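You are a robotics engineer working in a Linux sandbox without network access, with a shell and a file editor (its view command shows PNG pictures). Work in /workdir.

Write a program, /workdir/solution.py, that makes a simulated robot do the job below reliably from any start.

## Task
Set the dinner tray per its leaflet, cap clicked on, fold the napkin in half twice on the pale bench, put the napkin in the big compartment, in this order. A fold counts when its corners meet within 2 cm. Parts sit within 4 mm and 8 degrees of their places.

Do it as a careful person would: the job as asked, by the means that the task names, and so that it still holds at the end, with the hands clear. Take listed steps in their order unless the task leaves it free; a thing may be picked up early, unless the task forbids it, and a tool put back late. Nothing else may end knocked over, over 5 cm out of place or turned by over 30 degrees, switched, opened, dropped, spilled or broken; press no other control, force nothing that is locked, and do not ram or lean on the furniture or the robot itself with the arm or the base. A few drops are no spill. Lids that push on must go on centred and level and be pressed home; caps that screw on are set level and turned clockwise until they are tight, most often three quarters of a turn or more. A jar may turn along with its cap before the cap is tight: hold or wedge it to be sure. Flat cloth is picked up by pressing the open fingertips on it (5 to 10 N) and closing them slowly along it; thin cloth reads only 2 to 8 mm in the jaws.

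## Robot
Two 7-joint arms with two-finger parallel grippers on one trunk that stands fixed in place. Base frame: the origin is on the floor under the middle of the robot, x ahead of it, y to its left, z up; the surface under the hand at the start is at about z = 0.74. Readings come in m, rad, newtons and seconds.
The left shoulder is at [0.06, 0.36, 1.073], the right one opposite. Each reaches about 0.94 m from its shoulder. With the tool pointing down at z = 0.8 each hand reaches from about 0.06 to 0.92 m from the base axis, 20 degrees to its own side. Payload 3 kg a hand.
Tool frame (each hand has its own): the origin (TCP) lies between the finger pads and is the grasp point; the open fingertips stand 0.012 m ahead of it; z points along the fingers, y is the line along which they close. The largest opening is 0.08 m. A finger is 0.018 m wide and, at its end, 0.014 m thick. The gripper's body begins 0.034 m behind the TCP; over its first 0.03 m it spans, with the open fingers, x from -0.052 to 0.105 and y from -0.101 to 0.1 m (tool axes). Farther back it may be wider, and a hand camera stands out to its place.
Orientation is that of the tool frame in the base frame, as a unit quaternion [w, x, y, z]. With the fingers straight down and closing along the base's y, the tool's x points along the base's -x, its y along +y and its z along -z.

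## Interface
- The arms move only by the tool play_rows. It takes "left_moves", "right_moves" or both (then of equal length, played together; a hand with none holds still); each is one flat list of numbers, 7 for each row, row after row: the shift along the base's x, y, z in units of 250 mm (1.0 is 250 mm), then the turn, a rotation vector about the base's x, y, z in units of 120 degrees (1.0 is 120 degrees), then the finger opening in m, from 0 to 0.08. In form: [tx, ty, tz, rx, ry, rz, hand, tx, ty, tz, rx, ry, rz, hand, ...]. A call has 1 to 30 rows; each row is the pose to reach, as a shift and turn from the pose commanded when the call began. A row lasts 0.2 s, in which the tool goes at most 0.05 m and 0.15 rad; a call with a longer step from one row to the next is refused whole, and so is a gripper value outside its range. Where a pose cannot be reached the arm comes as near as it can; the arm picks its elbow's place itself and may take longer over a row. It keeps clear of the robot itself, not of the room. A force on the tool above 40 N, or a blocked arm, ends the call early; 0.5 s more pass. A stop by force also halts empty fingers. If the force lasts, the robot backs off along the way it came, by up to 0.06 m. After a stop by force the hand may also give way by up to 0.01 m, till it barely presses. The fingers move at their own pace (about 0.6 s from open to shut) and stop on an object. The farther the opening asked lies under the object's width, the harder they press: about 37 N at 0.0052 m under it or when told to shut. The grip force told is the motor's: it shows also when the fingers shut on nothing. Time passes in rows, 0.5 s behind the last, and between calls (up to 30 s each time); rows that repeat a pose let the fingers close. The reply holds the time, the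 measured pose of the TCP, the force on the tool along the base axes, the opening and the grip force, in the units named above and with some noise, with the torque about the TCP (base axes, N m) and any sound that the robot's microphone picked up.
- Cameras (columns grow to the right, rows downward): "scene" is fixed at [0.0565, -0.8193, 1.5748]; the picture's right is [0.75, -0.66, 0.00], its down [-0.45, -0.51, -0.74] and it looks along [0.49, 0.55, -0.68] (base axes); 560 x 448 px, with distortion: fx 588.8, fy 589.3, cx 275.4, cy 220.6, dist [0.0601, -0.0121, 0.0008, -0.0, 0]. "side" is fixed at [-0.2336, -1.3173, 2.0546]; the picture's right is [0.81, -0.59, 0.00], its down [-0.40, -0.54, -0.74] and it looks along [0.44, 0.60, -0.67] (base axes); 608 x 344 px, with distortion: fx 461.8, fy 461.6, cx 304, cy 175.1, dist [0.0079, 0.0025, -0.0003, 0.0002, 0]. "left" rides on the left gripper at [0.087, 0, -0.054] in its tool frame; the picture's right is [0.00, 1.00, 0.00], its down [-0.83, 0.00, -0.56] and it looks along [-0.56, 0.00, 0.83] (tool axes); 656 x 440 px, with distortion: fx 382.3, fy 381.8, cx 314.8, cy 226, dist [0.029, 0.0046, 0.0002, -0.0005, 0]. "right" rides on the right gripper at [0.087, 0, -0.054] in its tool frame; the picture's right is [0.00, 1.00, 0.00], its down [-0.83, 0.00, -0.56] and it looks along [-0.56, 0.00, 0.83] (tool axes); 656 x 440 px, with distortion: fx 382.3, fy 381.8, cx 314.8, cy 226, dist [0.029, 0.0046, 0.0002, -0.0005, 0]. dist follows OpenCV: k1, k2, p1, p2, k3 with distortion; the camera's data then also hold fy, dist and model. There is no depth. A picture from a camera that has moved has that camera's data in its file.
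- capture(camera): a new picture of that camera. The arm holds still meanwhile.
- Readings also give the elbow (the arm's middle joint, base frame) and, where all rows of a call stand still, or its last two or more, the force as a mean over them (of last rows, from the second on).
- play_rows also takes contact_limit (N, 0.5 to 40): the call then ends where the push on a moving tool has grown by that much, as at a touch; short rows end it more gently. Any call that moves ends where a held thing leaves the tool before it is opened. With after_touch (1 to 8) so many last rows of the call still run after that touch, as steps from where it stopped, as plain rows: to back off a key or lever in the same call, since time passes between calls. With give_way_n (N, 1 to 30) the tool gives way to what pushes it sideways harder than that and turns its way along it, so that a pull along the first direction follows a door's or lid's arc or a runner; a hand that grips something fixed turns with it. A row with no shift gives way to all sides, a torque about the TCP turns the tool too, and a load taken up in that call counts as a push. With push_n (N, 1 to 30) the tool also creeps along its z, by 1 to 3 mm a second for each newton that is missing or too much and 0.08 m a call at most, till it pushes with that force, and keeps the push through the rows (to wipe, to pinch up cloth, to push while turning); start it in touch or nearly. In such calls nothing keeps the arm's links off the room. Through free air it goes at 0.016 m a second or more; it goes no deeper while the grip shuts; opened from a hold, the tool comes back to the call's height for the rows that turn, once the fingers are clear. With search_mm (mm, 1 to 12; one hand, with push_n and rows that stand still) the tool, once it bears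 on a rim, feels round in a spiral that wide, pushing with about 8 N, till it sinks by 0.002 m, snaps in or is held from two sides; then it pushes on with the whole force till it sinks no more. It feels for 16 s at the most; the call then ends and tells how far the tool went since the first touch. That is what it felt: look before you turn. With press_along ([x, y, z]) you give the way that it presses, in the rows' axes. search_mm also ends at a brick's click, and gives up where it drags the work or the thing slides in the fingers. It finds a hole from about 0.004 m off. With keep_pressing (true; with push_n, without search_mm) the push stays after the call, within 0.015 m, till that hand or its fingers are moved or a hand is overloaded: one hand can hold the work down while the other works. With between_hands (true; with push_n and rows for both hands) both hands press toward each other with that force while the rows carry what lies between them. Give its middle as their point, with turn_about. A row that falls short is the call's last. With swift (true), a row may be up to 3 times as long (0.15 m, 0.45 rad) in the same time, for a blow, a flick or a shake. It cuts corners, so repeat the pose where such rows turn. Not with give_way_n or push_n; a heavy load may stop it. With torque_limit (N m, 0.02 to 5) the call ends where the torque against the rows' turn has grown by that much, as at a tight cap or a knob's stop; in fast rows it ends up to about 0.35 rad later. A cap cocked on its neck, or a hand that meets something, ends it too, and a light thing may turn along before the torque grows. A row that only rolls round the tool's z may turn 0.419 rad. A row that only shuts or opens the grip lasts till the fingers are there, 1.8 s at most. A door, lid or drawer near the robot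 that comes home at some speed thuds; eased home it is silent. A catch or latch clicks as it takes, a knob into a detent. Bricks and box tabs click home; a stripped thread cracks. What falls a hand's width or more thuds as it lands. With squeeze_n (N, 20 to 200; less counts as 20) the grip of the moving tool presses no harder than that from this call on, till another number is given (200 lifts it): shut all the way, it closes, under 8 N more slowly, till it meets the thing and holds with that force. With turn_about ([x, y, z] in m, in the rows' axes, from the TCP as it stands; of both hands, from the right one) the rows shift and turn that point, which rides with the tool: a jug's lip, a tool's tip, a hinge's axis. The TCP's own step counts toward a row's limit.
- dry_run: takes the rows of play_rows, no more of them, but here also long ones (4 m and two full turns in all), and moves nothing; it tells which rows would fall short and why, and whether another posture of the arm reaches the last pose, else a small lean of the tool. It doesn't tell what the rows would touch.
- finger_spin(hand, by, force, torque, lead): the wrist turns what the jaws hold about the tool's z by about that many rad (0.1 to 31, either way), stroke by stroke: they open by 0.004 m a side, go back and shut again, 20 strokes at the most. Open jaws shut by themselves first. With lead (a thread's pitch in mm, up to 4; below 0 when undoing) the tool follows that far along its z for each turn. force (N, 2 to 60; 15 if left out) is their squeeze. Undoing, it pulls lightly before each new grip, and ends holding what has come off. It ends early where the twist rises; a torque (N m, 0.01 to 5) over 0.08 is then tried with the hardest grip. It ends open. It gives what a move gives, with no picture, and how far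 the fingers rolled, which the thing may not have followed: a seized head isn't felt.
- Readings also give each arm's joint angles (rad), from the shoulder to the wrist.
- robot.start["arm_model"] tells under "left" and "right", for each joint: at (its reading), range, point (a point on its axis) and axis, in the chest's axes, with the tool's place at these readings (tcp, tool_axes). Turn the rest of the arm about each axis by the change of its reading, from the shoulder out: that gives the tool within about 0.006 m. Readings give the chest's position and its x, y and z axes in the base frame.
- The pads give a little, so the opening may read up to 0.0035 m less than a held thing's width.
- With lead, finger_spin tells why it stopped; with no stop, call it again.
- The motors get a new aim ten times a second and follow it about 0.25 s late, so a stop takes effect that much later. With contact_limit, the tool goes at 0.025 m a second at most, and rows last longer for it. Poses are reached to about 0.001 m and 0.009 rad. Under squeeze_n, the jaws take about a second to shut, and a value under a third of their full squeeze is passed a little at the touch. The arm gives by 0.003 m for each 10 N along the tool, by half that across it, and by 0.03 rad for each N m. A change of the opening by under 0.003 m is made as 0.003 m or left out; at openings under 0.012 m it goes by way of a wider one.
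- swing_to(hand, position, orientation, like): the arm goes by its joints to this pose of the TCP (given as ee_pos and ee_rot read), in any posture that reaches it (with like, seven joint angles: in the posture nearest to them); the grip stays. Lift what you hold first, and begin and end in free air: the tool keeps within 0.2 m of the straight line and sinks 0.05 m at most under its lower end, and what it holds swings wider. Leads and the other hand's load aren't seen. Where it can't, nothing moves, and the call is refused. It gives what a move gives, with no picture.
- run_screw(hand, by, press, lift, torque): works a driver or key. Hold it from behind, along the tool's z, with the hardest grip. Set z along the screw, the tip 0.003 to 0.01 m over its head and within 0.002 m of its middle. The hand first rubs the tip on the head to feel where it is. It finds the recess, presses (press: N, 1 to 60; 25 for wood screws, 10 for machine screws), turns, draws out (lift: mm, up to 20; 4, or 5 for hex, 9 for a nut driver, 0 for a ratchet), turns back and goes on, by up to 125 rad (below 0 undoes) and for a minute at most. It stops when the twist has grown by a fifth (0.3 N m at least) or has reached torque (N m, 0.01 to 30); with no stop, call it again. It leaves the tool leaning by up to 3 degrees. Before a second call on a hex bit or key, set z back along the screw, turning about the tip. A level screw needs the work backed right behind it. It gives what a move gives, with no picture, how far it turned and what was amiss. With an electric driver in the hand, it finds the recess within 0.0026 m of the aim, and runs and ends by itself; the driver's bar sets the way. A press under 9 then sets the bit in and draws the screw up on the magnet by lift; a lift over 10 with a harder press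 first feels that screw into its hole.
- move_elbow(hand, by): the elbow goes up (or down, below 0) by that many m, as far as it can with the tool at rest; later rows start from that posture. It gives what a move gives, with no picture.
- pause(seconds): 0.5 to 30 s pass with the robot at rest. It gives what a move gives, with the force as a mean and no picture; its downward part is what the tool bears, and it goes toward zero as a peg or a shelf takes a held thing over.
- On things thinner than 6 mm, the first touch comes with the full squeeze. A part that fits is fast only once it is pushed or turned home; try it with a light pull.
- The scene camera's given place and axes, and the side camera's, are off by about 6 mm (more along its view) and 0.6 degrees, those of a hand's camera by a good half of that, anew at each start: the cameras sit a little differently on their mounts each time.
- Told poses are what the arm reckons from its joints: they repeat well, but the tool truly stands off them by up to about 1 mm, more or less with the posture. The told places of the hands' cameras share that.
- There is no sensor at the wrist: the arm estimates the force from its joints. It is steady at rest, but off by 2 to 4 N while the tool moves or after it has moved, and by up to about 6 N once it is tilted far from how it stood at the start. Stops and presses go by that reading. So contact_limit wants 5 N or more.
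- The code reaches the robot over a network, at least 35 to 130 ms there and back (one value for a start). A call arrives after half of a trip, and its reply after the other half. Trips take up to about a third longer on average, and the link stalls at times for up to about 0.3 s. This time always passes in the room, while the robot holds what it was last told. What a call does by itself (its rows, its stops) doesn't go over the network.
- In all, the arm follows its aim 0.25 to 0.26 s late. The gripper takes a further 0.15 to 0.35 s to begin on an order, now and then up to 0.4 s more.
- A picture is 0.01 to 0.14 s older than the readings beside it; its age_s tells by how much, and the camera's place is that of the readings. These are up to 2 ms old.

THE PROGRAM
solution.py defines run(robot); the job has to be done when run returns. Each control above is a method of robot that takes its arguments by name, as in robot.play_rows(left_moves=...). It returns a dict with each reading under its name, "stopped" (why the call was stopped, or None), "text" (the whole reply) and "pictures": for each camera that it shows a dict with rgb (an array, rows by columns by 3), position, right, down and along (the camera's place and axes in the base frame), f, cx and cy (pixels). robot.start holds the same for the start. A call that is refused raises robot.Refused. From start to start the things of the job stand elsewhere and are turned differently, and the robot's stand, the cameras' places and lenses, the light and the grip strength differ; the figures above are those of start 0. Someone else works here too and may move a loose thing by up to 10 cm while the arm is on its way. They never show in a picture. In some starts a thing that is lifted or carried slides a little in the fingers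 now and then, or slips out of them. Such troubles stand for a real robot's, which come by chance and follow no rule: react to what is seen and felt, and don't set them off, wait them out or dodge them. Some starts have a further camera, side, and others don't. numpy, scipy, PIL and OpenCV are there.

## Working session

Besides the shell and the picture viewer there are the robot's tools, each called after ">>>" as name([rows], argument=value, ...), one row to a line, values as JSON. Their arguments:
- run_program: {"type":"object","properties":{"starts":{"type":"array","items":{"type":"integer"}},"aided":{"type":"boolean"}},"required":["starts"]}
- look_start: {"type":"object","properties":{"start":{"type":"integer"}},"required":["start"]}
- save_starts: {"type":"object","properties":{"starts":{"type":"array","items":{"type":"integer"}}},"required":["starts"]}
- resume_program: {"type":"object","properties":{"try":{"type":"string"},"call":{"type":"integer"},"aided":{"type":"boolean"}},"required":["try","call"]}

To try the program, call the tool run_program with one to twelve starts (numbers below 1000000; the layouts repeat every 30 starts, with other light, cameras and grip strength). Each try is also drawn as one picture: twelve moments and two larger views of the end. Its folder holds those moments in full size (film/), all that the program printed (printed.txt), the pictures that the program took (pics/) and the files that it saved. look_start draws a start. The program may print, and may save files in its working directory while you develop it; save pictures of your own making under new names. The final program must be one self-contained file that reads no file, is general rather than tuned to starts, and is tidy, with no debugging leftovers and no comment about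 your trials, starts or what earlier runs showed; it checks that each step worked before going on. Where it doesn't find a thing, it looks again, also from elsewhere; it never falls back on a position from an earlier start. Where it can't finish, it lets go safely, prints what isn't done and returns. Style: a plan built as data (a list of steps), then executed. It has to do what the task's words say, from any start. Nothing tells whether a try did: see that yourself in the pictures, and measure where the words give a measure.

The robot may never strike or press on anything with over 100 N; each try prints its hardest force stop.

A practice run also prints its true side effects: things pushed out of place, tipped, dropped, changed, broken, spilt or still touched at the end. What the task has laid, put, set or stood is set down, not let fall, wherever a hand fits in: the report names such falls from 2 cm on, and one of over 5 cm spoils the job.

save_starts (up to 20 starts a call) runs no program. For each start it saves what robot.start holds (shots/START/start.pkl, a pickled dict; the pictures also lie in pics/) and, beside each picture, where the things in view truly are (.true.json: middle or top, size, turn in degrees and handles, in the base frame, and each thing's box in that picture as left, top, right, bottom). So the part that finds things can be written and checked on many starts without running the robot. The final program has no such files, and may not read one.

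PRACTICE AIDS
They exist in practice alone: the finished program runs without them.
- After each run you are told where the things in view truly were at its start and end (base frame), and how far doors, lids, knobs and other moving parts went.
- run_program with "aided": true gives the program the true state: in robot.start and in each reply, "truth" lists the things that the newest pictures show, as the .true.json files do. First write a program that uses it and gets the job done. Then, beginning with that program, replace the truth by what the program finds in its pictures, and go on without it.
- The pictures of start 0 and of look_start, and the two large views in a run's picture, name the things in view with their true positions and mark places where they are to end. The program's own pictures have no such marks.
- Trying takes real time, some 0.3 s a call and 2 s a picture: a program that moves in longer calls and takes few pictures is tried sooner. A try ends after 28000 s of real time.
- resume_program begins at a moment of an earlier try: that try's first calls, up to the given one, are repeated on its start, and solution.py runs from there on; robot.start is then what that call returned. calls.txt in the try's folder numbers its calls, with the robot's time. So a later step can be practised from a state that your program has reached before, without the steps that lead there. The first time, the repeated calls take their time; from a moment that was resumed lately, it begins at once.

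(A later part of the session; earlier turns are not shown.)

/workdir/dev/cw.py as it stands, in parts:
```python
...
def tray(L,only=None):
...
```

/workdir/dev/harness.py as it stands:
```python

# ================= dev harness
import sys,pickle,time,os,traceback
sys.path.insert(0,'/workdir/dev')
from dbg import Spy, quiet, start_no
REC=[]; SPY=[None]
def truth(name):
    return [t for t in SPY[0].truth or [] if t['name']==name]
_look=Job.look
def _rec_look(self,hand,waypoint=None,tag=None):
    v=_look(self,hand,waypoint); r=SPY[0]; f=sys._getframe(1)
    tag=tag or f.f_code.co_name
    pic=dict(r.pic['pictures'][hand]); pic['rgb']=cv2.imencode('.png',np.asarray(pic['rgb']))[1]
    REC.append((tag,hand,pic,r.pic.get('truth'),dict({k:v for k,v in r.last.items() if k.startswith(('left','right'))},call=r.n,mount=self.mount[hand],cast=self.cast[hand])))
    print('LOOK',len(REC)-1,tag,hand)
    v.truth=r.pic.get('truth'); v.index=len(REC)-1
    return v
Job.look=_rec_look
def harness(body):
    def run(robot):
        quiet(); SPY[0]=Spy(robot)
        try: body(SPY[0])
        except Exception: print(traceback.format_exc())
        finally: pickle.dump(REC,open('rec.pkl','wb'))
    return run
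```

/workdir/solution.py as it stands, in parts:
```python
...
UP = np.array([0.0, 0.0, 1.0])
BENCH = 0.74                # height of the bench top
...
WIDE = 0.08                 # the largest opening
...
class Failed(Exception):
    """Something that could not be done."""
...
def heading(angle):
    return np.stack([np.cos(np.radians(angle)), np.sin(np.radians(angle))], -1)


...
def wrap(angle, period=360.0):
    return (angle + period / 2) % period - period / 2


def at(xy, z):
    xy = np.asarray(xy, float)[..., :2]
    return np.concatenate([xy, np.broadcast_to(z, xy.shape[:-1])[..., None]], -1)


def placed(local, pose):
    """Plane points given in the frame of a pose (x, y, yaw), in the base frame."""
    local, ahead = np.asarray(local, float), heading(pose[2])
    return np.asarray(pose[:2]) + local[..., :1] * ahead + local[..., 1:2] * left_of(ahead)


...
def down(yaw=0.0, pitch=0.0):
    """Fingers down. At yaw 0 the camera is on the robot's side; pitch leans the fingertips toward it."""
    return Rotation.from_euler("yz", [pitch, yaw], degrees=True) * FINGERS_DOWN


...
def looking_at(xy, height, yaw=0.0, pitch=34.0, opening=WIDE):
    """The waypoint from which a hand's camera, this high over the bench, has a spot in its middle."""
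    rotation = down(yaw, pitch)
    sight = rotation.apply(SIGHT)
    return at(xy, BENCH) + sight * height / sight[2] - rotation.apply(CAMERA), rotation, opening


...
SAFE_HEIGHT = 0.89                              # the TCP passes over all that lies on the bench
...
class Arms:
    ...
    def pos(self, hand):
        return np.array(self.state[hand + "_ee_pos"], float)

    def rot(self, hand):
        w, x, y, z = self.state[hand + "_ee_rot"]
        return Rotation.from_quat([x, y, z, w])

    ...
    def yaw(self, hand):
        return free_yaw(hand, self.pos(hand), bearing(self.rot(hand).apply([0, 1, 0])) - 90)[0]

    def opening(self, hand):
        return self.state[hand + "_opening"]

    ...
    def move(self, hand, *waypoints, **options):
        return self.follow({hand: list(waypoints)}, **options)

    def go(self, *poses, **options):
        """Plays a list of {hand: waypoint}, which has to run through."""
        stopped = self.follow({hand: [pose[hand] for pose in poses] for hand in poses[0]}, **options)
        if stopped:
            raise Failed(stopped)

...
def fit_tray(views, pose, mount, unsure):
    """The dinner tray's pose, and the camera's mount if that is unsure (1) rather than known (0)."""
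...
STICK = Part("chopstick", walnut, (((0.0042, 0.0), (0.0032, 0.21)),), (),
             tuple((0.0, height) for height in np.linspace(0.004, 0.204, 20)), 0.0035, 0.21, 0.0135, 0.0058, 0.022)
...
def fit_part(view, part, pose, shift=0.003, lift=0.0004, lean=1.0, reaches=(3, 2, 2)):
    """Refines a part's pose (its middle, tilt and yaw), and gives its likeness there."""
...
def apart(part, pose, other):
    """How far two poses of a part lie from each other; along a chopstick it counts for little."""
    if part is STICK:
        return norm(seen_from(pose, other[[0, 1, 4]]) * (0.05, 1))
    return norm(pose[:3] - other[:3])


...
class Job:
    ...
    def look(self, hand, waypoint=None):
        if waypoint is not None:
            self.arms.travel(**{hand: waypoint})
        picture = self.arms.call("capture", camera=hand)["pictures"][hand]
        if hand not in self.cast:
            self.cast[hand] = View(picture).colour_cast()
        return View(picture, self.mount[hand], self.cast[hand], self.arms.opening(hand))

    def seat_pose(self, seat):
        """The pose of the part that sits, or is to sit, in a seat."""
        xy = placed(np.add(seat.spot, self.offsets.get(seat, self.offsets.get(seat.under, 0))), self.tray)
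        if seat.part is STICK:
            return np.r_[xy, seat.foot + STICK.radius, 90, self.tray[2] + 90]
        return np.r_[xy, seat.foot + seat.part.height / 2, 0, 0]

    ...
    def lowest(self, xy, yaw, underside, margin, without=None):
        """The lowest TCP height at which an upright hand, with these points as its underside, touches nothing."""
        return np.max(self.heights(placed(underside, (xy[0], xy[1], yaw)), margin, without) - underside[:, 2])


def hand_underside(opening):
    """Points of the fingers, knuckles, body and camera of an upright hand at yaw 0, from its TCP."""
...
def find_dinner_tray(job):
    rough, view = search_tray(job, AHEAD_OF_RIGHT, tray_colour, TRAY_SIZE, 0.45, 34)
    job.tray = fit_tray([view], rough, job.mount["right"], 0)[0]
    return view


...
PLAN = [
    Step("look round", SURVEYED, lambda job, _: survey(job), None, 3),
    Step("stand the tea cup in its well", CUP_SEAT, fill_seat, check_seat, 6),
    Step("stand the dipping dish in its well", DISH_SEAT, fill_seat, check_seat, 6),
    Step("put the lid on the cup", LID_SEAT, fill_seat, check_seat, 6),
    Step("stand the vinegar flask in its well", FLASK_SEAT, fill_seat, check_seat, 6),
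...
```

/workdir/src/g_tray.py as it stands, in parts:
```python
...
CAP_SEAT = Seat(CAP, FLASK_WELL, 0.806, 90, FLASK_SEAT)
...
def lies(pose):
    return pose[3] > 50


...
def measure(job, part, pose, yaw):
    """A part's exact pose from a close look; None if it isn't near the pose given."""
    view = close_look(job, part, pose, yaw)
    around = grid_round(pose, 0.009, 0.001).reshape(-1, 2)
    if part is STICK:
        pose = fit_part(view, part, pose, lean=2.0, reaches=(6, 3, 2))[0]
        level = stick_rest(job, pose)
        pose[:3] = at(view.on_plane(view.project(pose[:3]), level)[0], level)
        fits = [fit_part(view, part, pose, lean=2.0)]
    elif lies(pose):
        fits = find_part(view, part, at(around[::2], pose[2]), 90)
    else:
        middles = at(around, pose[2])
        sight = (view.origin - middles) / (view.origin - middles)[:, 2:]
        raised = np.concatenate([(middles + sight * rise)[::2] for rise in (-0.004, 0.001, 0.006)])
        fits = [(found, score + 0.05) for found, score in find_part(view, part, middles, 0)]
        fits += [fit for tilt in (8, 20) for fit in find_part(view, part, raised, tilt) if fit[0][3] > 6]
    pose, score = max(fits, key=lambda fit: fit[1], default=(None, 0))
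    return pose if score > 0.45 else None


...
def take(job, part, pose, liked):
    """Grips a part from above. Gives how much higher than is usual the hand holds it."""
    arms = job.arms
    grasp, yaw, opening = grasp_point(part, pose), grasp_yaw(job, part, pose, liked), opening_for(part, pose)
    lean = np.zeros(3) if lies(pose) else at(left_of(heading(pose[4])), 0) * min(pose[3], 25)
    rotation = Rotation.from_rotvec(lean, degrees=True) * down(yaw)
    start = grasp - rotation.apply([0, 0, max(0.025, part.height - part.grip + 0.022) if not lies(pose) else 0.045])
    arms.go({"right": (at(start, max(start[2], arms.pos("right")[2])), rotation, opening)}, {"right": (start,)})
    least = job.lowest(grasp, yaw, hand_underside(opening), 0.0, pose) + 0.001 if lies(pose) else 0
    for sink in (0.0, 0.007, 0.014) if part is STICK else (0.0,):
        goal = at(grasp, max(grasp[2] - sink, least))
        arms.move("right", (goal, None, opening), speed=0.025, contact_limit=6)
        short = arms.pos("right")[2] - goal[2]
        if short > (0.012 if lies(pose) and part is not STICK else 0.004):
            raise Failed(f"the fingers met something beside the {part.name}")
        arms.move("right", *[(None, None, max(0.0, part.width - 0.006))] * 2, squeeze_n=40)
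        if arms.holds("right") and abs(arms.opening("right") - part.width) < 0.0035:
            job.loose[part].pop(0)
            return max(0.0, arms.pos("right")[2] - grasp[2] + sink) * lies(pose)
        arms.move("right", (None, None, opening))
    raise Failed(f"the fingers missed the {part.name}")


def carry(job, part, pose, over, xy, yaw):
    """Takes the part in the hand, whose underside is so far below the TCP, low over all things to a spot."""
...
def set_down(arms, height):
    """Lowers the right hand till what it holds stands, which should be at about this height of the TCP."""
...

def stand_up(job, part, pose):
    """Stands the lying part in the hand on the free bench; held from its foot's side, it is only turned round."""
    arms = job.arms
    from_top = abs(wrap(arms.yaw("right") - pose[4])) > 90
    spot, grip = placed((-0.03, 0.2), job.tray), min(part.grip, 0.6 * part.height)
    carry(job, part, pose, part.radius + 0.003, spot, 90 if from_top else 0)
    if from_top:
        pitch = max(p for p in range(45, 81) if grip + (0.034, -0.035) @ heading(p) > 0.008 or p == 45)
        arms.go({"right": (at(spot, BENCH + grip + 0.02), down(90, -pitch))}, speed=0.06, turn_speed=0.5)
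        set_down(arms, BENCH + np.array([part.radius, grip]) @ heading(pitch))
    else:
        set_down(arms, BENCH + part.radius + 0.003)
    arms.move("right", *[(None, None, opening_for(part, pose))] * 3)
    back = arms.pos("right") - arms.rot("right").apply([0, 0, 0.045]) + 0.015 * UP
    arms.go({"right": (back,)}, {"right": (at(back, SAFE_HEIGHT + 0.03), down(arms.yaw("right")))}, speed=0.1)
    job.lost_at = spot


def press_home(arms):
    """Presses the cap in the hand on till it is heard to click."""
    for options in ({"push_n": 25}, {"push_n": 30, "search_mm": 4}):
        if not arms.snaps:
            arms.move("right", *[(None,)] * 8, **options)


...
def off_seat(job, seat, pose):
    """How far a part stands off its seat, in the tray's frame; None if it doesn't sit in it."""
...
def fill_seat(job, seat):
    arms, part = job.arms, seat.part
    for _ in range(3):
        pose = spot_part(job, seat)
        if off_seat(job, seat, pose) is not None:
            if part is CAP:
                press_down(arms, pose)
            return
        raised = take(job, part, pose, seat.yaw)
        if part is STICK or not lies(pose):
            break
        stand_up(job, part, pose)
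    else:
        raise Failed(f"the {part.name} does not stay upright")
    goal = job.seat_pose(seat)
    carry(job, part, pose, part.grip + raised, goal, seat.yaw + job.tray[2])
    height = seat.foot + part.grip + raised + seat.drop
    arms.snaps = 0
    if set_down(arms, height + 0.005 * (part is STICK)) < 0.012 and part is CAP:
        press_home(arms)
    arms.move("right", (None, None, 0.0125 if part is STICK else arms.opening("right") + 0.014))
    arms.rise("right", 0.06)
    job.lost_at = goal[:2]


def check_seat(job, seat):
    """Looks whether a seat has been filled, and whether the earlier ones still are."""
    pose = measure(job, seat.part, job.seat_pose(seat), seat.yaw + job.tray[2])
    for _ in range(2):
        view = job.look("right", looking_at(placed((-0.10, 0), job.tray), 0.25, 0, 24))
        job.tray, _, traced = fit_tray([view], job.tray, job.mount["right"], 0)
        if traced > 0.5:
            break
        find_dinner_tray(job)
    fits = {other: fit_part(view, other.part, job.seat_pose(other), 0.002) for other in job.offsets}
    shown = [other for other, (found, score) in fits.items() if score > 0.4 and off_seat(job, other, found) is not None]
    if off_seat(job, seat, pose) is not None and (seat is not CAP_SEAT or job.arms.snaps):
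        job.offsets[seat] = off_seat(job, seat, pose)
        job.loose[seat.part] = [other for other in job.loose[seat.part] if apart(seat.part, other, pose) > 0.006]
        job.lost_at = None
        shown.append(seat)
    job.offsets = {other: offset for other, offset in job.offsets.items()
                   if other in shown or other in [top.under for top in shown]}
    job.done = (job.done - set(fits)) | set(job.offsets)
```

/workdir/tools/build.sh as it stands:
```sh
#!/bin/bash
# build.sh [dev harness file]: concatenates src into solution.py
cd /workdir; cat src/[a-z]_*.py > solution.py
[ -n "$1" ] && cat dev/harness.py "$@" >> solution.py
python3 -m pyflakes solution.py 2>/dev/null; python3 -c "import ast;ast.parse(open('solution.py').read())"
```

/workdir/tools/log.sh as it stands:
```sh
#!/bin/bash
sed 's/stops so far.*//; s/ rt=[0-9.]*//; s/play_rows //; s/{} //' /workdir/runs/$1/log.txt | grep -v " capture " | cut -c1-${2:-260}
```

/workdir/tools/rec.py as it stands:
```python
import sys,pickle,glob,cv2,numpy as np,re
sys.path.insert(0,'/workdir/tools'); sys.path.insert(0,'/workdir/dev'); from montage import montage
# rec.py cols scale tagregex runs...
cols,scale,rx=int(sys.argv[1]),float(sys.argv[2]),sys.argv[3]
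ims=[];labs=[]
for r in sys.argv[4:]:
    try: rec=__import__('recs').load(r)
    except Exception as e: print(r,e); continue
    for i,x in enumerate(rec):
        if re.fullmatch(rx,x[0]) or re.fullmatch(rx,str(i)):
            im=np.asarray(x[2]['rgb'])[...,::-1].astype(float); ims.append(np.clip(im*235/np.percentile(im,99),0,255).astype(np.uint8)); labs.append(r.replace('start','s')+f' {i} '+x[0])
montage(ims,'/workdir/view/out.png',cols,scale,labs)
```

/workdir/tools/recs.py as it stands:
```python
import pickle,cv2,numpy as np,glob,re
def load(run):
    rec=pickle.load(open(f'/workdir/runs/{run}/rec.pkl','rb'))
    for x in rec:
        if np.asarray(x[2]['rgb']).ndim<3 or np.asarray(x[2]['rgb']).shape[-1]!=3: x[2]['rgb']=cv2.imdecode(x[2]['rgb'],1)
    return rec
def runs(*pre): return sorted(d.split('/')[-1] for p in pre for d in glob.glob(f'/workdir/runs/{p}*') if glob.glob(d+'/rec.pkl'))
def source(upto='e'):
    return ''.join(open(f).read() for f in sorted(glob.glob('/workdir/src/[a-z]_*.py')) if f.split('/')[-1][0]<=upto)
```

```bash
cd /workdir; python3 - <<'E'
p='src/g_tray.py'; s=open(p).read()
old=s[s.index("    lean = np.zeros(3) if lies(pose)"):s.index("    least = job.lowest(grasp, yaw, hand_underside(opening), 0.0")]
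new='''    start = grasp + (0.045 if lies(pose) else max(0.025, part.height - part.grip + 0.022)) * UP
    arms.go({"right": (at(start, max(start[2], arms.pos("right")[2])), down(yaw), opening)}, {"right": (start,)})
'''
s=s.replace(old,new)
old=s[s.index("def stand_up"):s.index("def press_home")]
new='''def stand_up(job, part, pose):
    """Stands the leaning or lying part in the hand on the free bench; held the wrong way, it is only turned round."""
    arms = job.arms
    from_top = lies(pose) and abs(wrap(arms.yaw("right") - pose[4])) > 90
    spot, grip = placed((-0.03, 0.2), job.tray), min(part.grip, 0.6 * part.height)
    over = part.radius + 0.003 if lies(pose) else part.grip + 0.005
    carry(job, part, pose, over, spot, 90 if from_top else 0)
    if from_top:
        pitch = max(p for p in range(45, 81) if grip + (0.034, -0.035) @ heading(p) > 0.008 or p == 45)
        arms.go({"right": (at(spot, BENCH + grip + 0.02), down(90, -pitch))}, speed=0.06, turn_speed=0.5)
        over = np.array([part.radius, grip]) @ heading(pitch)
    set_down(arms, BENCH + over)
    arms.move("right", *[(None, None, min(WIDE, arms.opening("right") + 0.02))] * 3)
    back = arms.pos("right") - arms.rot("right").apply([0, 0, 0.045]) + 0.015 * UP
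    arms.go({"right": (back,)}, {"right": (at(back, SAFE_HEIGHT + 0.03), down(arms.yaw("right")))}, speed=0.1)
    job.lost_at = spot


'''
s=s.replace(old,new)
s=s.replace("        if part is STICK or not lies(pose):\n            break","        if part is STICK or pose[3] < 6:\n            break")
open(p,'w').write(s)
E
tools/build.sh dev/t2.py; echo 'PLAN[3:]=[]' >> solution.py
python3 - <<'E'
import sys; sys.path.insert(0,'/workdir/tools')
from recs import *
for r in runs('071'):
    rec=load(r)
    for i,x in enumerate(rec):
        for t in x[3] or []:
            if t.get('tilt',0)>20 and 'chopstick' not in t['name'] and 'leaflet' not in t['name']: print(r,i,x[0],x[4].get('call'),t['name'],t['centre'],t['tilt'])
E
```

```text
071_start20 32 preplace vinegar flask 86 dipping dish [0.463, -0.46, 0.78] 59
071_start20 32 preplace vinegar flask 86 vinegar flask [0.478, -0.519, 0.784] 69
071_start20 33 placed vinegar flask 91 dipping dish [0.454, -0.448, 0.782] 80
071_start20 33 placed vinegar flask 91 vinegar flask [0.493, -0.488, 0.773] 73
071_start20 34 parts 93 dipping dish [0.454, -0.448, 0.782] 80
071_start20 34 parts 93 vinegar flask [0.493, -0.488, 0.773] 73
071_start20 35 hover vinegar flask 95 dipping dish [0.454, -0.448, 0.782] 80
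071_start20 35 hover vinegar flask 95 vinegar flask [0.493, -0.488, 0.773] 73
071_start20 36 around vinegar flask 97 dipping dish [0.454, -0.448, 0.782] 80
071_start20 36 around vinegar flask 97 vinegar flask [0.493, -0.488, 0.773] 73
071_start20 37 lifted vinegar flask 100 dipping dish [0.455, -0.45, 0.783] 74
071_start20 37 lifted vinegar flask 100 vinegar flask [0.492, -0.488, 0.82] 73
071_start20 38 preplace vinegar flask 102 vinegar flask [0.476, -0.549, 0.805] 72
071_start20 39 placed vinegar flask 107 vinegar flask [0.483, -0.552, 0.775] 94
071_start20 40 parts 109 vinegar flask [0.483, -0.552, 0.775] 94
071_start20 41 hover vinegar flask 111 vinegar flask [0.483, -0.552, 0.775] 94
071_start20 42 around vinegar flask 113 vinegar flask [0.483, -0.552, 0.775] 94
071_start20 43 lifted vinegar flask 116 vinegar flask [0.482, -0.552, 0.795] 94
071_start20 44 preplace vinegar flask 118 vinegar flask [0.477, -0.549, 0.795] 95
071_start20 45 placed vinegar flask 123 vinegar flask [0.477, -0.549, 0.773] 98
071_start20 46 parts 125 vinegar flask [0.477, -0.549, 0.773] 98
071_start20 47 hover flask cap 127 vinegar flask [0.477, -0.549, 0.773] 98
071_start20 48 around flask cap 129 vinegar flask [0.477, -0.549, 0.773] 98
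071_start20 49 lifted flask cap 132 vinegar flask [0.477, -0.549, 0.773] 98
071_start20 50 preplace flask cap 134 vinegar flask [0.477, -0.549, 0.773] 98
071_start20 51 lost 137 vinegar flask [0.477, -0.549, 0.773] 98
071_start20 52 parts 139 vinegar flask [0.477, -0.549, 0.773] 98
071_start20 53 hover flask cap 141 vinegar flask [0.477, -0.549, 0.773] 98
071_start20 54 around flask cap 143 vinegar flask [0.477, -0.549, 0.773] 98
071_start20 55 lifted flask cap 146 vinegar flask [0.477, -0.549, 0.773] 98
071_start20 56 preplace flask cap 149 vinegar flask [0.477, -0.549, 0.773] 98
071_start20 57 placed flask cap 155 vinegar flask [0.48, -0.549, 0.773] 98
071_start20 58 sticks 157 vinegar flask [0.48, -0.549, 0.773] 98
071_start20 59 hover stick 161 vinegar flask [0.48, -0.549, 0.773] 98
071_start20 60 around stick 164 vinegar flask [0.48, -0.549, 0.773] 98
071_start20 61 lifted stick 167 vinegar flask [0.48, -0.549, 0.773] 98
071_start20 62 preplace stick 171 vinegar flask [0.48, -0.549, 0.773] 98
071_start20 63 placed stick 175 vinegar flask [0.487, -0.548, 0.773] 99
071_start20 63 placed stick 175 flask cap [0.541, -0.572, 0.755] 180
071_start20 64 sticks 177 vinegar flask [0.487, -0.548, 0.773] 99
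071_start20 64 sticks 177 flask cap [0.541, -0.572, 0.755] 180
071_start20 65 hover stick 181 vinegar flask [0.487, -0.548, 0.773] 99
071_start20 65 hover stick 181 flask cap [0.541, -0.572, 0.755] 180
071_start20 66 around stick 184 vinegar flask [0.487, -0.548, 0.773] 99
071_start20 66 around stick 184 flask cap [0.541, -0.572, 0.755] 180
071_start20 67 lifted stick 187 vinegar flask [0.487, -0.548, 0.773] 99
071_start20 67 lifted stick 187 flask cap [0.541, -0.572, 0.755] 180
071_start20 68 preplace stick 191 vinegar flask [0.487, -0.548, 0.773] 99
071_start20 68 preplace stick 191 flask cap [0.541, -0.572, 0.755] 180
071_start20 69 placed stick 195 vinegar flask [0.487, -0.548, 0.773] 99
071_start20 69 placed stick 195 flask cap [0.541, -0.572, 0.755] 180
071_start20 70 end 198 vinegar flask [0.487, -0.548, 0.773] 99
071_start20 70 end 198 flask cap [0.541, -0.572, 0.755] 180
071_start63 30 preplace vinegar flask 81 vinegar flask [0.476, 0.029, 0.764] 88
071_start63 31 lost 84 vinegar flask [0.476, 0.007, 0.763] 90
071_start63 32 parts 86 vinegar flask [0.476, 0.007, 0.763] 90
071_start63 33 hover vinegar flask 88 vinegar flask [0.476, 0.007, 0.763] 90
071_start63 34 around vinegar flask 90 vinegar flask [0.476, 0.006, 0.763] 90
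071_start63 35 parts 93 vinegar flask [0.476, 0.006, 0.763] 90
071_start63 36 hover vinegar flask 95 vinegar flask [0.476, 0.006, 0.763] 90
071_start63 37 around vinegar flask 97 vinegar flask [0.476, 0.006, 0.763] 90
071_start63 38 parts 100 vinegar flask [0.476, 0.006, 0.763] 90
071_start63 39 hover flask cap 102 vinegar flask [0.476, 0.006, 0.763] 90
071_start63 40 around flask cap 104 vinegar flask [0.476, 0.006, 0.763] 90
071_start63 41 lifted flask cap 107 vinegar flask [0.476, 0.006, 0.763] 90
071_start63 42 preplace flask cap 110 vinegar flask [0.476, 0.006, 0.763] 90
071_start63 43 placed flask cap 116 vinegar flask [0.476, 0.006, 0.763] 90
071_start63 43 placed flask cap 116 flask cap [0.425, -0.599, 0.76] 25
071_start63 44 sticks 118 vinegar flask [0.476, 0.006, 0.763] 90
071_start63 44 sticks 118 flask cap [0.425, -0.599, 0.76] 25
071_start63 45 hover stick 122 vinegar flask [0.476, 0.006, 0.763] 90
071_start63 45 hover stick 122 flask cap [0.425, -0.599, 0.76] 25
071_start63 46 around stick 125 vinegar flask [0.476, 0.006, 0.763] 90
071_start63 46 around stick 125 flask cap [0.425, -0.599, 0.76] 25
071_start63 47 lifted stick 128 vinegar flask [0.476, 0.006, 0.763] 90
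071_start63 47 lifted stick 128 flask cap [0.425, -0.599, 0.76] 25
071_start63 48 preplace stick 132 vinegar flask [0.476, 0.006, 0.763] 90
071_start63 48 preplace stick 132 flask cap [0.425, -0.599, 0.76] 25
071_start63 49 placed stick 136 vinegar flask [0.476, 0.006, 0.763] 90
071_start63 49 placed stick 136 flask cap [0.428, -0.599, 0.76] 25
071_start63 50 sticks 138 vinegar flask [0.476, 0.006, 0.763] 90
071_start63 50 sticks 138 flask cap [0.428, -0.599, 0.76] 25
071_start63 51 hover stick 142 vinegar flask [0.476, 0.006, 0.763] 90
071_start63 51 hover stick 142 flask cap [0.428, -0.599, 0.76] 25
071_start63 52 around stick 145 vinegar flask [0.476, 0.006, 0.763] 90
071_start63 52 around stick 145 flask cap [0.428, -0.599, 0.76] 25
071_start63 53 lifted stick 148 vinegar flask [0.476, 0.006, 0.763] 90
071_start63 53 lifted stick 148 flask cap [0.428, -0.599, 0.76] 25
071_start63 54 preplace stick 152 vinegar flask [0.476, 0.006, 0.763] 90
071_start63 54 preplace stick 152 flask cap [0.428, -0.599, 0.76] 25
071_start63 55 placed stick 156 vinegar flask [0.476, 0.006, 0.763] 90
071_start63 55 placed stick 156 flask cap [0.428, -0.599, 0.76] 25
071_start63 56 end 159 vinegar flask [0.476, 0.006, 0.763] 90
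071_start63 56 end 159 flask cap [0.428, -0.599, 0.76] 25
```

>>> resume_program(try="072_start9", call=51, aided=true)

```text
start 9: the program ran to its end; ended at 294 s after 65 calls; force stops 0; side effects: none; picture: runs/075_start9/film.png
truly, at the start (base frame, m): tea cup middle [0.429, 0.186, 0.78], turned -89.0 degrees; dipping dish middle [0.43, 0.104, 0.757], turned -89.0 degrees; vinegar flask middle [0.431, 0.028, 0.779], turned -89.0 degrees; tea cup lid middle [0.507, 0.147, 0.758], turned -89.0 degrees; walnut chopstick middle [0.341, 0.105, 0.759], turned -89.0 degrees; walnut chopstick middle [0.375, 0.105, 0.759], turned -89.0 degrees; flask cap middle [0.508, 0.057, 0.754], turned -89.0 degrees; napkin middle [0.672, 0.265, 0.757], its own corners [[0.613, 0.327, 0.741], [0.594, 0.187, 0.741], [0.751, 0.199, 0.741], [0.734, 0.344, 0.741]], 25% lying open; pale bench top [0.696, -0.25, 0.74], turned -90.0 degrees; big compartment top [0.576, -0.525, 0.745], turned -90.0 degrees; dinner tray leaflet middle [0.87, -0.243, 0.873], turned -84.0 degrees; bamboo peg middle [0.597, 0.525, 0.791], turned -90.0 degrees; bamboo peg middle [0.553, 0.525, 0.791], turned -90.0 degrees; dinner tray middle [0.521, -0.525, 0.748], turned -90.0 degrees; bamboo peg middle [0.509, 0.525, 0.791], turned -90.0 degrees; chopstick cup middle [0.686, 0.548, 0.79], turned -90.0 degrees
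truly, at the end (base frame, m): tea cup middle [0.429, -0.451, 0.781], turned -89.0 degrees; dipping dish middle [0.428, -0.525, 0.758], turned -150.0 degrees; vinegar flask middle [0.431, 0.028, 0.779], turned -89.0 degrees; tea cup lid middle [0.507, 0.147, 0.758], turned -89.0 degrees; walnut chopstick middle [0.341, 0.105, 0.759], turned -89.0 degrees; walnut chopstick middle [0.375, 0.105, 0.759], turned -89.0 degrees; flask cap middle [0.508, 0.057, 0.754], turned -89.0 degrees; napkin middle [0.672, 0.265, 0.757], its own corners [[0.613, 0.327, 0.741], [0.594, 0.187, 0.741], [0.751, 0.199, 0.741], [0.734, 0.344, 0.741]], 25% lying open; pale bench top [0.696, -0.25, 0.74], turned -90.0 degrees; big compartment top [0.576, -0.525, 0.745], turned -90.0 degrees; dinner tray middle [0.521, -0.525, 0.748], turned -90.0 degrees; bamboo peg middle [0.465, 0.525, 0.791], turned -90.0 degrees; bamboo peg middle [0.509, 0.525, 0.791], turned -90.0 degrees; bamboo peg middle [0.465, 0.57, 0.791], turned -90.0 degrees; bamboo peg middle [0.553, 0.525, 0.791], turned -90.0 degrees; bamboo peg middle [0.509, 0.57, 0.791], turned -90.0 degrees
```

```bash
cd /workdir; tools/build.sh dev/t2.py; echo 'PLAN[5:]=[]' >> solution.py
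```

```text
(no output)
```

>>> resume_program(try="071_start63", call=84, aided=true)

```text
start 63: the program ran to its end; ended at 534 s after 138 calls; force stops 0; side effects: none; picture: runs/076_start63/film.png
truly, at the start (base frame, m): tea cup middle [0.434, 0.193, 0.78], turned -90.0 degrees; dipping dish middle [0.434, 0.111, 0.757], turned -90.0 degrees; vinegar flask middle [0.433, 0.035, 0.779], turned -90.0 degrees; tea cup lid middle [0.512, 0.152, 0.758], turned -90.0 degrees; walnut chopstick middle [0.345, 0.113, 0.759], turned -90.0 degrees; walnut chopstick middle [0.379, 0.113, 0.759], turned -90.0 degrees; flask cap middle [0.511, 0.062, 0.754], turned -90.0 degrees; napkin middle [0.672, 0.265, 0.757], its own corners [[0.613, 0.327, 0.741], [0.594, 0.187, 0.741], [0.751, 0.199, 0.741], [0.734, 0.344, 0.741]], 25% lying open; pale bench top [0.696, -0.25, 0.74], turned -90.0 degrees; big compartment top [0.576, -0.525, 0.745], turned -90.0 degrees; grey prep tray middle [0.437, 0.113, 0.748], turned -90.0 degrees; dinner tray leaflet middle [0.826, -0.26, 0.873], turned -95.0 degrees; dinner tray middle [0.521, -0.525, 0.748], turned -90.0 degrees; bamboo peg middle [0.597, 0.525, 0.791], turned -90.0 degrees; bamboo peg middle [0.553, 0.525, 0.791], turned -90.0 degrees; bamboo peg middle [0.509, 0.525, 0.791], turned -90.0 degrees
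truly, at the end (base frame, m): tea cup middle [0.444, -0.464, 0.78], turned -129.0 degrees; dipping dish middle [0.429, -0.525, 0.758], turned -131.0 degrees; vinegar flask middle [0.476, 0.007, 0.763], turned -91.0 degrees; tea cup lid middle [0.467, -0.498, 0.795], turned -127.0 degrees; walnut chopstick middle [0.345, 0.113, 0.759], turned -90.0 degrees; walnut chopstick middle [0.379, 0.113, 0.759], turned -90.0 degrees; flask cap middle [0.513, 0.064, 0.754], turned -90.0 degrees; napkin middle [0.672, 0.265, 0.757], its own corners [[0.613, 0.327, 0.741], [0.594, 0.187, 0.741], [0.751, 0.199, 0.741], [0.734, 0.344, 0.741]], 25% lying open; pale bench top [0.696, -0.25, 0.74], turned -90.0 degrees; big compartment top [0.576, -0.525, 0.745], turned -90.0 degrees; dinner tray middle [0.521, -0.525, 0.748], turned -90.0 degrees; bamboo peg middle [0.465, 0.525, 0.791], turned -90.0 degrees; bamboo peg middle [0.509, 0.525, 0.791], turned -90.0 degrees; bamboo peg middle [0.465, 0.57, 0.791], turned -90.0 degrees; bamboo peg middle [0.553, 0.525, 0.791], turned -90.0 degrees; bamboo peg middle [0.509, 0.57, 0.791], turned -90.0 degrees
```

```bash
cd /workdir; tools/log.sh 076_start63 200 | grep -v "T found\|LOOK" | sed -n '12,100p'; python3 tools/rec.py 4 0.45 'close_look|check_seat' 076_start63
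```

```text
  #20 t=155.9 | r[9] [0.422, 0.0526, 1.0254] F[1.6, 1.5, 0.4] o=0.0798 g=0.0
T survey [ 0.5214 -0.5268  0.0414] [ 0.4377  0.1102 -0.2769] [ 0.7523 -0.0418 -5.    ] 0.29700000000000015 [ 0.0022  0.0011 -0.007  -0.0007  0.0021 -0.0066]
STEP stand the tea cup in its well fill_seat
  #22 t=165.9 | r[4] [0.4077, 0.093, 0.9652] F[0.5, -1.0, -0.8] o=0.0798 g=0.1
  #24 t=175.5 | r[10] [0.4453, -0.212, 0.9655] F[-0.4, -1.1, -0.8] o=0.0798 g=0.1
  #26 t=188.3 | r[8] [0.4471, -0.4868, 0.965] F[-0.1, 0.2, -0.6] o=0.0798 g=0.0
  #28 t=199.3 | r[14] [0.426, -0.4508, 0.8689] F[1.6, 1.5, -0.7] o=0.0798 g=0.0
T   close 0 [(0, 0.45), (0, 0.25)]
T   close 8 [(6, 0.55), (7, 0.46), (6, 0.45)]
T   close 20 [(20, 0.47), (22, 0.43), (18, 0.42)]
T measure tea cup err [-2.4 -7.2 11.9] tilt 0.1 0 yaw -80 None
  #30 t=202.4 | r[2] [0.4266, -0.4578, 0.8514] F[-0.6, 0.2, 0.4] o=0.0798 g=0.2
  #31 {'contact_limit': 6} t=204.6 | r[8] [0.4269, -0.4571, 0.8117] F[0.6, -0.7, 1.3] o=0.0798 g=0.0
  #32 {'squeeze_n': 40} t=206.6 | r[2] [0.4265, -0.4567, 0.8117] F[0.9, -2.0, 0.4] o=0.0554 g=19.7
  #33 t=209.1 | r[9] [0.4266, -0.4574, 0.905] F[0.7, 0.0, -2.8] o=0.0554 g=19.7
  #34 t=209.8 | r[1] [0.4287, -0.4516, 0.9048] F[2.2, -0.4, -1.0] o=0.0554 g=20.1
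  #35 t=211.6 | r[6] [0.4297, -0.4533, 0.8184] F[0.8, -2.9, 10.6] o=0.0543 g=16.7
  #36 {'contact_limit': 6} t=212.7 | r[5] [0.4289, -0.4528, 0.8167] F[-0.1, 0.0, 0.9] o=0.0538 g=16.5 || stopped in row 2 (right hand): touch
  #37 t=213.8 | r[1] [0.4284, -0.4519, 0.8167] F[0.1, 0.5, -0.9] o=0.0678 g=0.0
  #38 t=215.2 | r[3] [0.4284, -0.4524, 0.877] F[0.3, 1.4, -2.2] o=0.0678 g=0.1
STEP stand the tea cup in its well check_seat
  #39 t=216.2 | r[2] [0.4289, -0.4518, 0.9493] F[0.5, 0.1, -1.6] o=0.0678 g=0.0
  #40 swing_to {'hand': 'right', 'position': [0.4289, -0.4518, 0.9493], 'orientation': [0.001, 0.708, -0.706, 0.002], 'like': [-0.24574494650178372, -0.211, 0.0, 2.775, 0.0, 0.485, -1.8193731152816979
  #41 t=219.8 | r[4] [0.428, -0.451, 0.8641] F[-0.1, -0.8, 0.8] o=0.0798 g=0.1
T   close 0 []
T   close 8 [(7, 0.27), (6, 0.24)]
T   close 20 [(20, 0.22), (20, 0.21)]
T measure none tea cup
  #43 t=224.2 | r[15] [0.4338, -0.5273, 0.906] F[0.2, 1.5, -0.9] o=0.0798 g=0.1
T offsets [ 0.5214 -0.5262  0.0654]
STEP stand the tea cup in its well fill_seat
  #45 t=226.1 | r[6] [0.3941, -0.4521, 0.9646] F[-2.1, 1.1, 0.3] o=0.0798 g=0.0
  #47 t=239.1 | r[20] [0.4412, -0.4652, 0.8646] F[0.0, 0.5, -0.5] o=0.0798 g=0.0
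T   close 90 [(89, 0.33), (90, 0.29), (89, 0.28)]
T measure none tea cup
  #49 t=244.5 | r[20] [0.4064, -0.4655, 0.9658] F[-1.1, -1.2, -0.2] o=0.0798 g=0.1
  #51 t=256.4 | r[20] [0.4397, -0.4635, 0.8635] F[-0.4, -1.8, -0.4] o=0.0798 g=0.1
T   close 90 [(91, 0.37), (89, 0.34), (90, 0.31)]
T measure none tea cup
  #53 t=261.6 | r[20] [0.4059, -0.463, 0.9655] F[0.3, 0.9, -0.7] o=0.0798 g=0.0
  #55 t=273.7 | r[20] [0.4407, -0.4647, 0.8641] F[-1.2, -0.1, 1.4] o=0.0798 g=0.0
T   close 90 [(90, 0.4), (91, 0.3), (89, 0.3)]
T measure none tea cup
stand the tea cup in its well: the tea cup does not show from close by
  #57 t=275.3 | r[2] [0.4404, -0.4649, 0.9041] F[0.6, -0.5, -0.8] o=0.0798 g=0.0
  #58 t=276.0 | r[1] [0.4505, -0.4674, 0.8905] F[-0.5, 0.5, -0.5] o=0.0798 g=0.1
STEP stand the tea cup in its well check_seat
  #59 t=278.2 | r[8] [0.4277, -0.4517, 0.8641] F[0.8, -0.7, 1.4] o=0.0798 g=0.0
T   close 0 []
T   close 8 [(9, 0.3), (7, 0.25)]
T   close 20 [(19, 0.2), (21, 0.19)]
T measure none tea cup
  #61 t=282.5 | r[15] [0.4347, -0.5261, 0.9047] F[-0.8, 0.1, -0.9] o=0.0798 g=0.1
T offsets [ 0.5213 -0.5263  0.042 ]
STEP stand the tea cup in its well fill_seat
  #63 t=284.2 | r[5] [0.4058, -0.4645, 0.9651] F[0.9, 0.0, 0.0] o=0.0798 g=0.1
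  #65 t=295.8 | r[20] [0.4419, -0.466, 0.8653] F[0.3, -0.6, -0.4] o=0.0798 g=0.1
T   close 90 [(88, 0.33), (89, 0.31), (90, 0.3)]
T measure none tea cup
  #67 t=301.0 | r[20] [0.4069, -0.4651, 0.9652] F[0.2, 0.1, -1.0] o=0.0798 g=0.1
  #69 t=312.8 | r[20] [0.4398, -0.4637, 0.8639] F[-0.3, 0.4, -1.4] o=0.0798 g=0.0
T   close 90 [(90, 0.39), (91, 0.31), (90, 0.29)]
T measure none tea cup
  #71 t=318.0 | r[20] [0.4061, -0.4633, 0.965] F[1.1, -0.8, -0.9] o=0.0798 g=0.1
  #73 t=330.1 | r[20] [0.44, -0.4633, 0.8649] F[-0.6, -2.0, 0.2] o=0.0798 g=0.1
T   close 90 [(90, 0.41), (88, 0.36), (89, 0.3)]
T measure none tea cup
stand the tea cup in its well: the tea cup does not show from close by
  #75 t=331.8 | r[2] [0.4409, -0.4637, 0.9044] F[0.4, -0.2, -1.6] o=0.0798 g=0.1
  #76 t=332.5 | r[1] [0.4501, -0.4661, 0.89] F[-1.7, -0.1, 0.4] o=0.0798 g=0.2
STEP stand the tea cup in its well check_seat
  #77 t=333.5 | r[2] [0.4499, -0.4658, 0.9506] F[-0.2, 0.3, -1.2] o=0.0798 g=0.0
  #78 swing_to {'hand': 'right', 'position': [0.4499, -0.4658, 0.9506], 'orientation': [0.001, 0.914, -0.405, 0.002], 'like': [-0.26555781573965515, -0.093, 0.0, 2.71, 0.0, 0.504, -2.572935754154021]}
  #79 t=337.5 | r[8] [0.428, -0.451, 0.8644] F[-1.3, -1.4, -0.1] o=0.0798 g=0.1
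T   close 0 []
T   close 8 [(11, 0.28), (7, 0.26)]
T   close 20 [(21, 0.23), (20, 0.2)]
T measure none tea cup
  #81 t=341.8 | r[15] [0.4342, -0.5263, 0.9052] F[0.4, -1.2, 0.6] o=0.0798 g=0.1
T offsets [ 0.5214 -0.5264  0.0657]
STEP stand the tea cup in its well fill_seat
  #83 t=343.6 | r[5] [0.4051, -0.4637, 0.9654] F[1.0, -0.3, -0.3] o=0.0798 g=0.1
  #85 t=355.9 | r[20] [0.4396, -0.4627, 0.8639] F[-1.1, 1.1, 0.4] o=0.0798 g=0.0
T   close 90 [(89, 0.36), (89, 0.34), (89, 0.3)]
T measure none tea cup
  #87 t=361.1 | r[20] [0.404, -0.4634, 0.9654] F[1.7, -0.2, -0.8] o=0.0798 g=0.1
  #89 t=373.2 | r[20] [0.4416, -0.4652, 0.8639] F[0.2, 1.5, -0.5] o=0.0798 g=0.1
T   close 90 [(92, 0.33), (91, 0.3), (91, 0.28)]
T measure none tea cup
```

View /workdir/view/out.png

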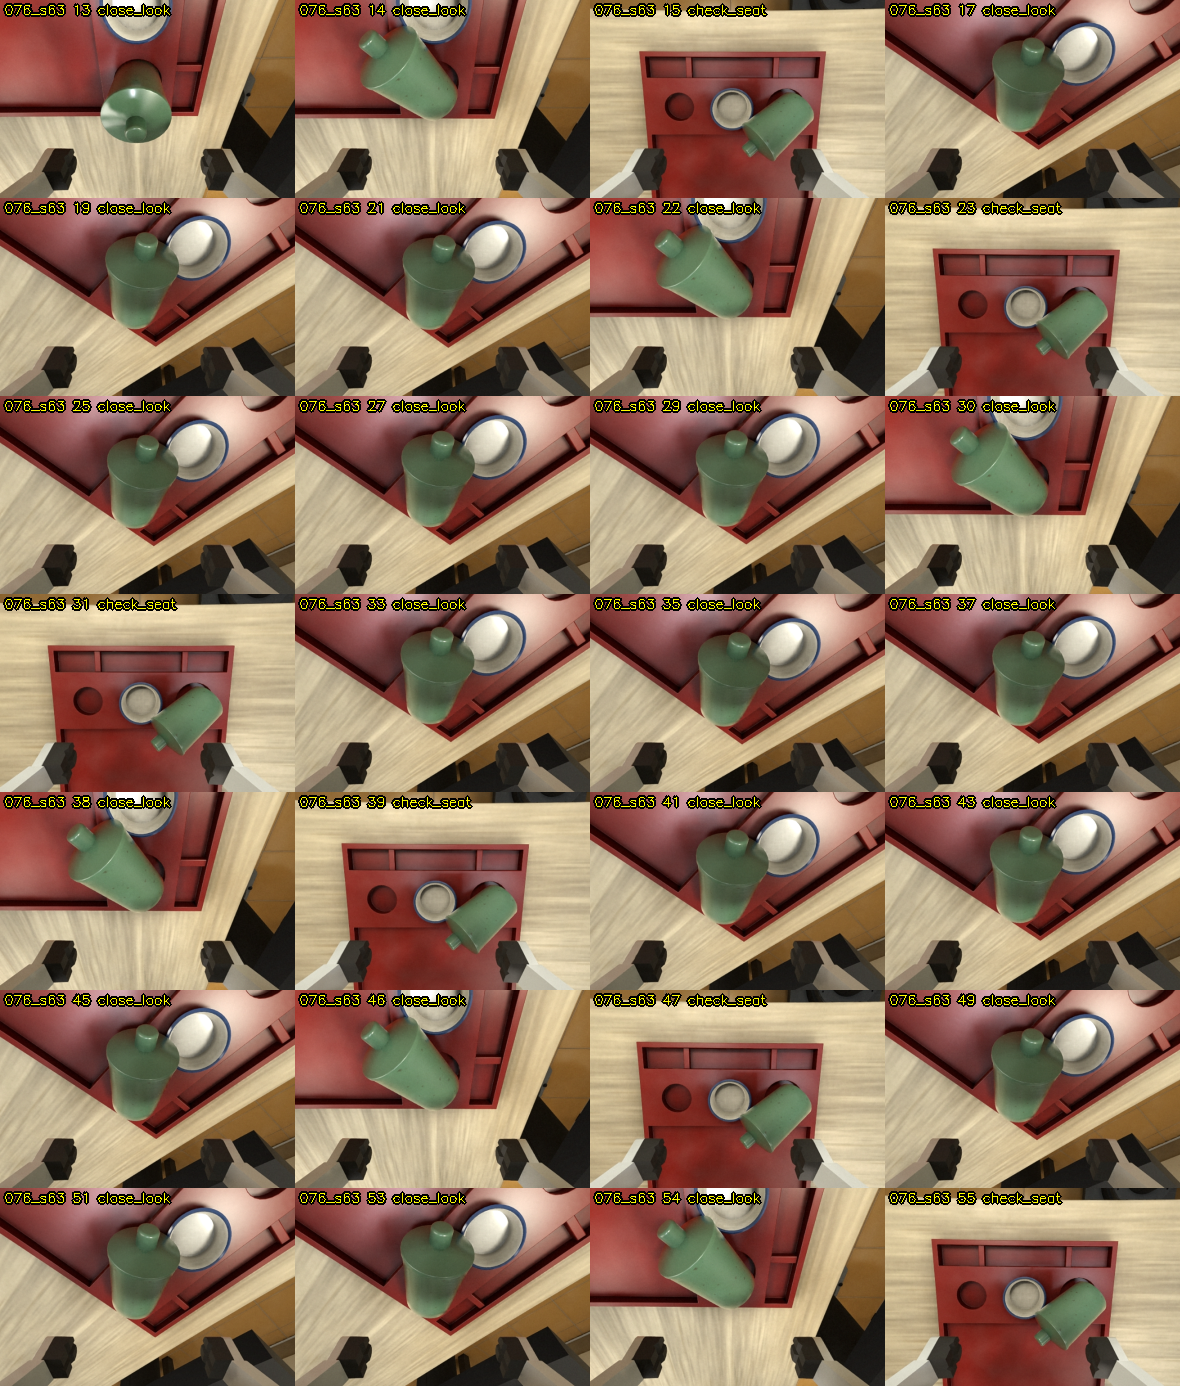

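```bash
cd /workdir; python3 - <<'E'
p='src/g_tray.py'; s=open(p).read()
old=s[s.index("def check_seat"):]
new='''def look_at_tray(job):
    """Follows the dinner tray, which stands loose; gives the picture."""
    for _ in range(2):
        view = job.look("right", looking_at(placed((-0.10, 0), job.tray), 0.25, 0, 24))
        job.tray, _, traced = fit_tray([view], job.tray, job.mount["right"], 0)
        if traced > 0.5:
            return view
        find_dinner_tray(job)
    raise Failed("the dinner tray does not show clearly")


def recheck_seats(job, view, covered=None):
    """Strikes the seats whose parts are neither in this picture nor in one from close by."""
    for seat in reversed(list(job.offsets)):
        if seat is not covered and seat not in [top.under for top in job.offsets]:
            pose, score = fit_part(view, seat.part, job.seat_pose(seat), 0.002)
            if score < 0.4 or off_seat(job, seat, pose) is None:
                pose = measure(job, seat.part, job.seat_pose(seat), seat.yaw + job.tray[2])
            if off_seat(job, seat, pose) is None:
                del job.offsets[seat]
                job.done.discard(seat)


def check_seat(job, seat):
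    """Looks whether a seat has been filled, and whether the earlier ones still are."""
    pose = measure(job, seat.part, job.seat_pose(seat), seat.yaw + job.tray[2])
    view = look_at_tray(job)
    recheck_seats(job, view, None if pose is None else seat.under)
    if off_seat(job, seat, pose) is not None and (seat is not CAP_SEAT or job.arms.snaps):
        job.offsets[seat] = off_seat(job, seat, pose)
        job.loose[seat.part] = [other for other in job.loose[seat.part] if apart(seat.part, other, pose) > 0.006]
        job.lost_at = None
        job.done.add(seat)


'''
s=s.replace(old,new).replace("return pose if score > 0.45 else None","return pose if score > (0.45 if part is STICK else 0.55) else None")
open(p,'w').write(s)
E
cat >> dev/harness.py <<'E'
def preset(n):
    """marks the first n seats as done after the survey"""
    s0=globals()['survey']
    def s(job):
        job.tray=None
        s0(job)
        for st in PLAN[1:1+n]: job.offsets[st.result]=np.zeros(2); job.done.add(st.result); job.loose[st.result.part]=[]
    globals()['survey']=s
E
tools/build.sh dev/t2.py; echo 'PLAN[5:]=[]; preset(3)' >> solution.py
```

```text
(no output)
```

>>> resume_program(try="071_start63", call=84, aided=true)

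```text
start 63: the program ran to its end; ended at 801 s after 177 calls; force stops 2, the hardest at 49 N; side effects: none; picture: runs/077_start63/film.png
truly, at the start (base frame, m): tea cup middle [0.434, 0.193, 0.78], turned -90.0 degrees; dipping dish middle [0.434, 0.111, 0.757], turned -90.0 degrees; vinegar flask middle [0.433, 0.035, 0.779], turned -90.0 degrees; tea cup lid middle [0.512, 0.152, 0.758], turned -90.0 degrees; walnut chopstick middle [0.345, 0.113, 0.759], turned -90.0 degrees; walnut chopstick middle [0.379, 0.113, 0.759], turned -90.0 degrees; flask cap middle [0.511, 0.062, 0.754], turned -90.0 degrees; napkin middle [0.672, 0.265, 0.757], its own corners [[0.613, 0.327, 0.741], [0.594, 0.187, 0.741], [0.751, 0.199, 0.741], [0.734, 0.344, 0.741]], 25% lying open; pale bench top [0.696, -0.25, 0.74], turned -90.0 degrees; big compartment top [0.576, -0.525, 0.745], turned -90.0 degrees; grey prep tray middle [0.437, 0.113, 0.748], turned -90.0 degrees; dinner tray leaflet middle [0.826, -0.26, 0.873], turned -95.0 degrees; dinner tray middle [0.521, -0.525, 0.748], turned -90.0 degrees; bamboo peg middle [0.597, 0.525, 0.791], turned -90.0 degrees; bamboo peg middle [0.553, 0.525, 0.791], turned -90.0 degrees; bamboo peg middle [0.509, 0.525, 0.791], turned -90.0 degrees
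truly, at the end (base frame, m): tea cup middle [0.427, -0.461, 0.781], turned -90.0 degrees; dipping dish middle [0.426, -0.536, 0.758], turned -131.0 degrees; vinegar flask middle [0.491, -0.263, 0.759], turned -179.0 degrees; tea cup lid middle [0.427, -0.46, 0.825], turned -90.0 degrees; walnut chopstick middle [0.345, 0.113, 0.759], turned -90.0 degrees; walnut chopstick middle [0.379, 0.113, 0.759], turned -90.0 degrees; flask cap middle [0.513, 0.064, 0.754], turned -90.0 degrees; napkin middle [0.672, 0.265, 0.757], its own corners [[0.613, 0.327, 0.741], [0.594, 0.187, 0.741], [0.751, 0.199, 0.741], [0.734, 0.344, 0.741]], 25% lying open; pale bench top [0.696, -0.25, 0.74], turned -90.0 degrees; big compartment top [0.574, -0.537, 0.745], turned -90.0 degrees; dinner tray middle [0.519, -0.537, 0.748], turned -90.0 degrees; bamboo peg middle [0.465, 0.525, 0.791], turned -90.0 degrees; bamboo peg middle [0.509, 0.525, 0.791], turned -90.0 degrees; bamboo peg middle [0.465, 0.57, 0.791], turned -90.0 degrees; bamboo peg middle [0.553, 0.525, 0.791], turned -90.0 degrees; bamboo peg middle [0.509, 0.57, 0.791], turned -90.0 degrees
```

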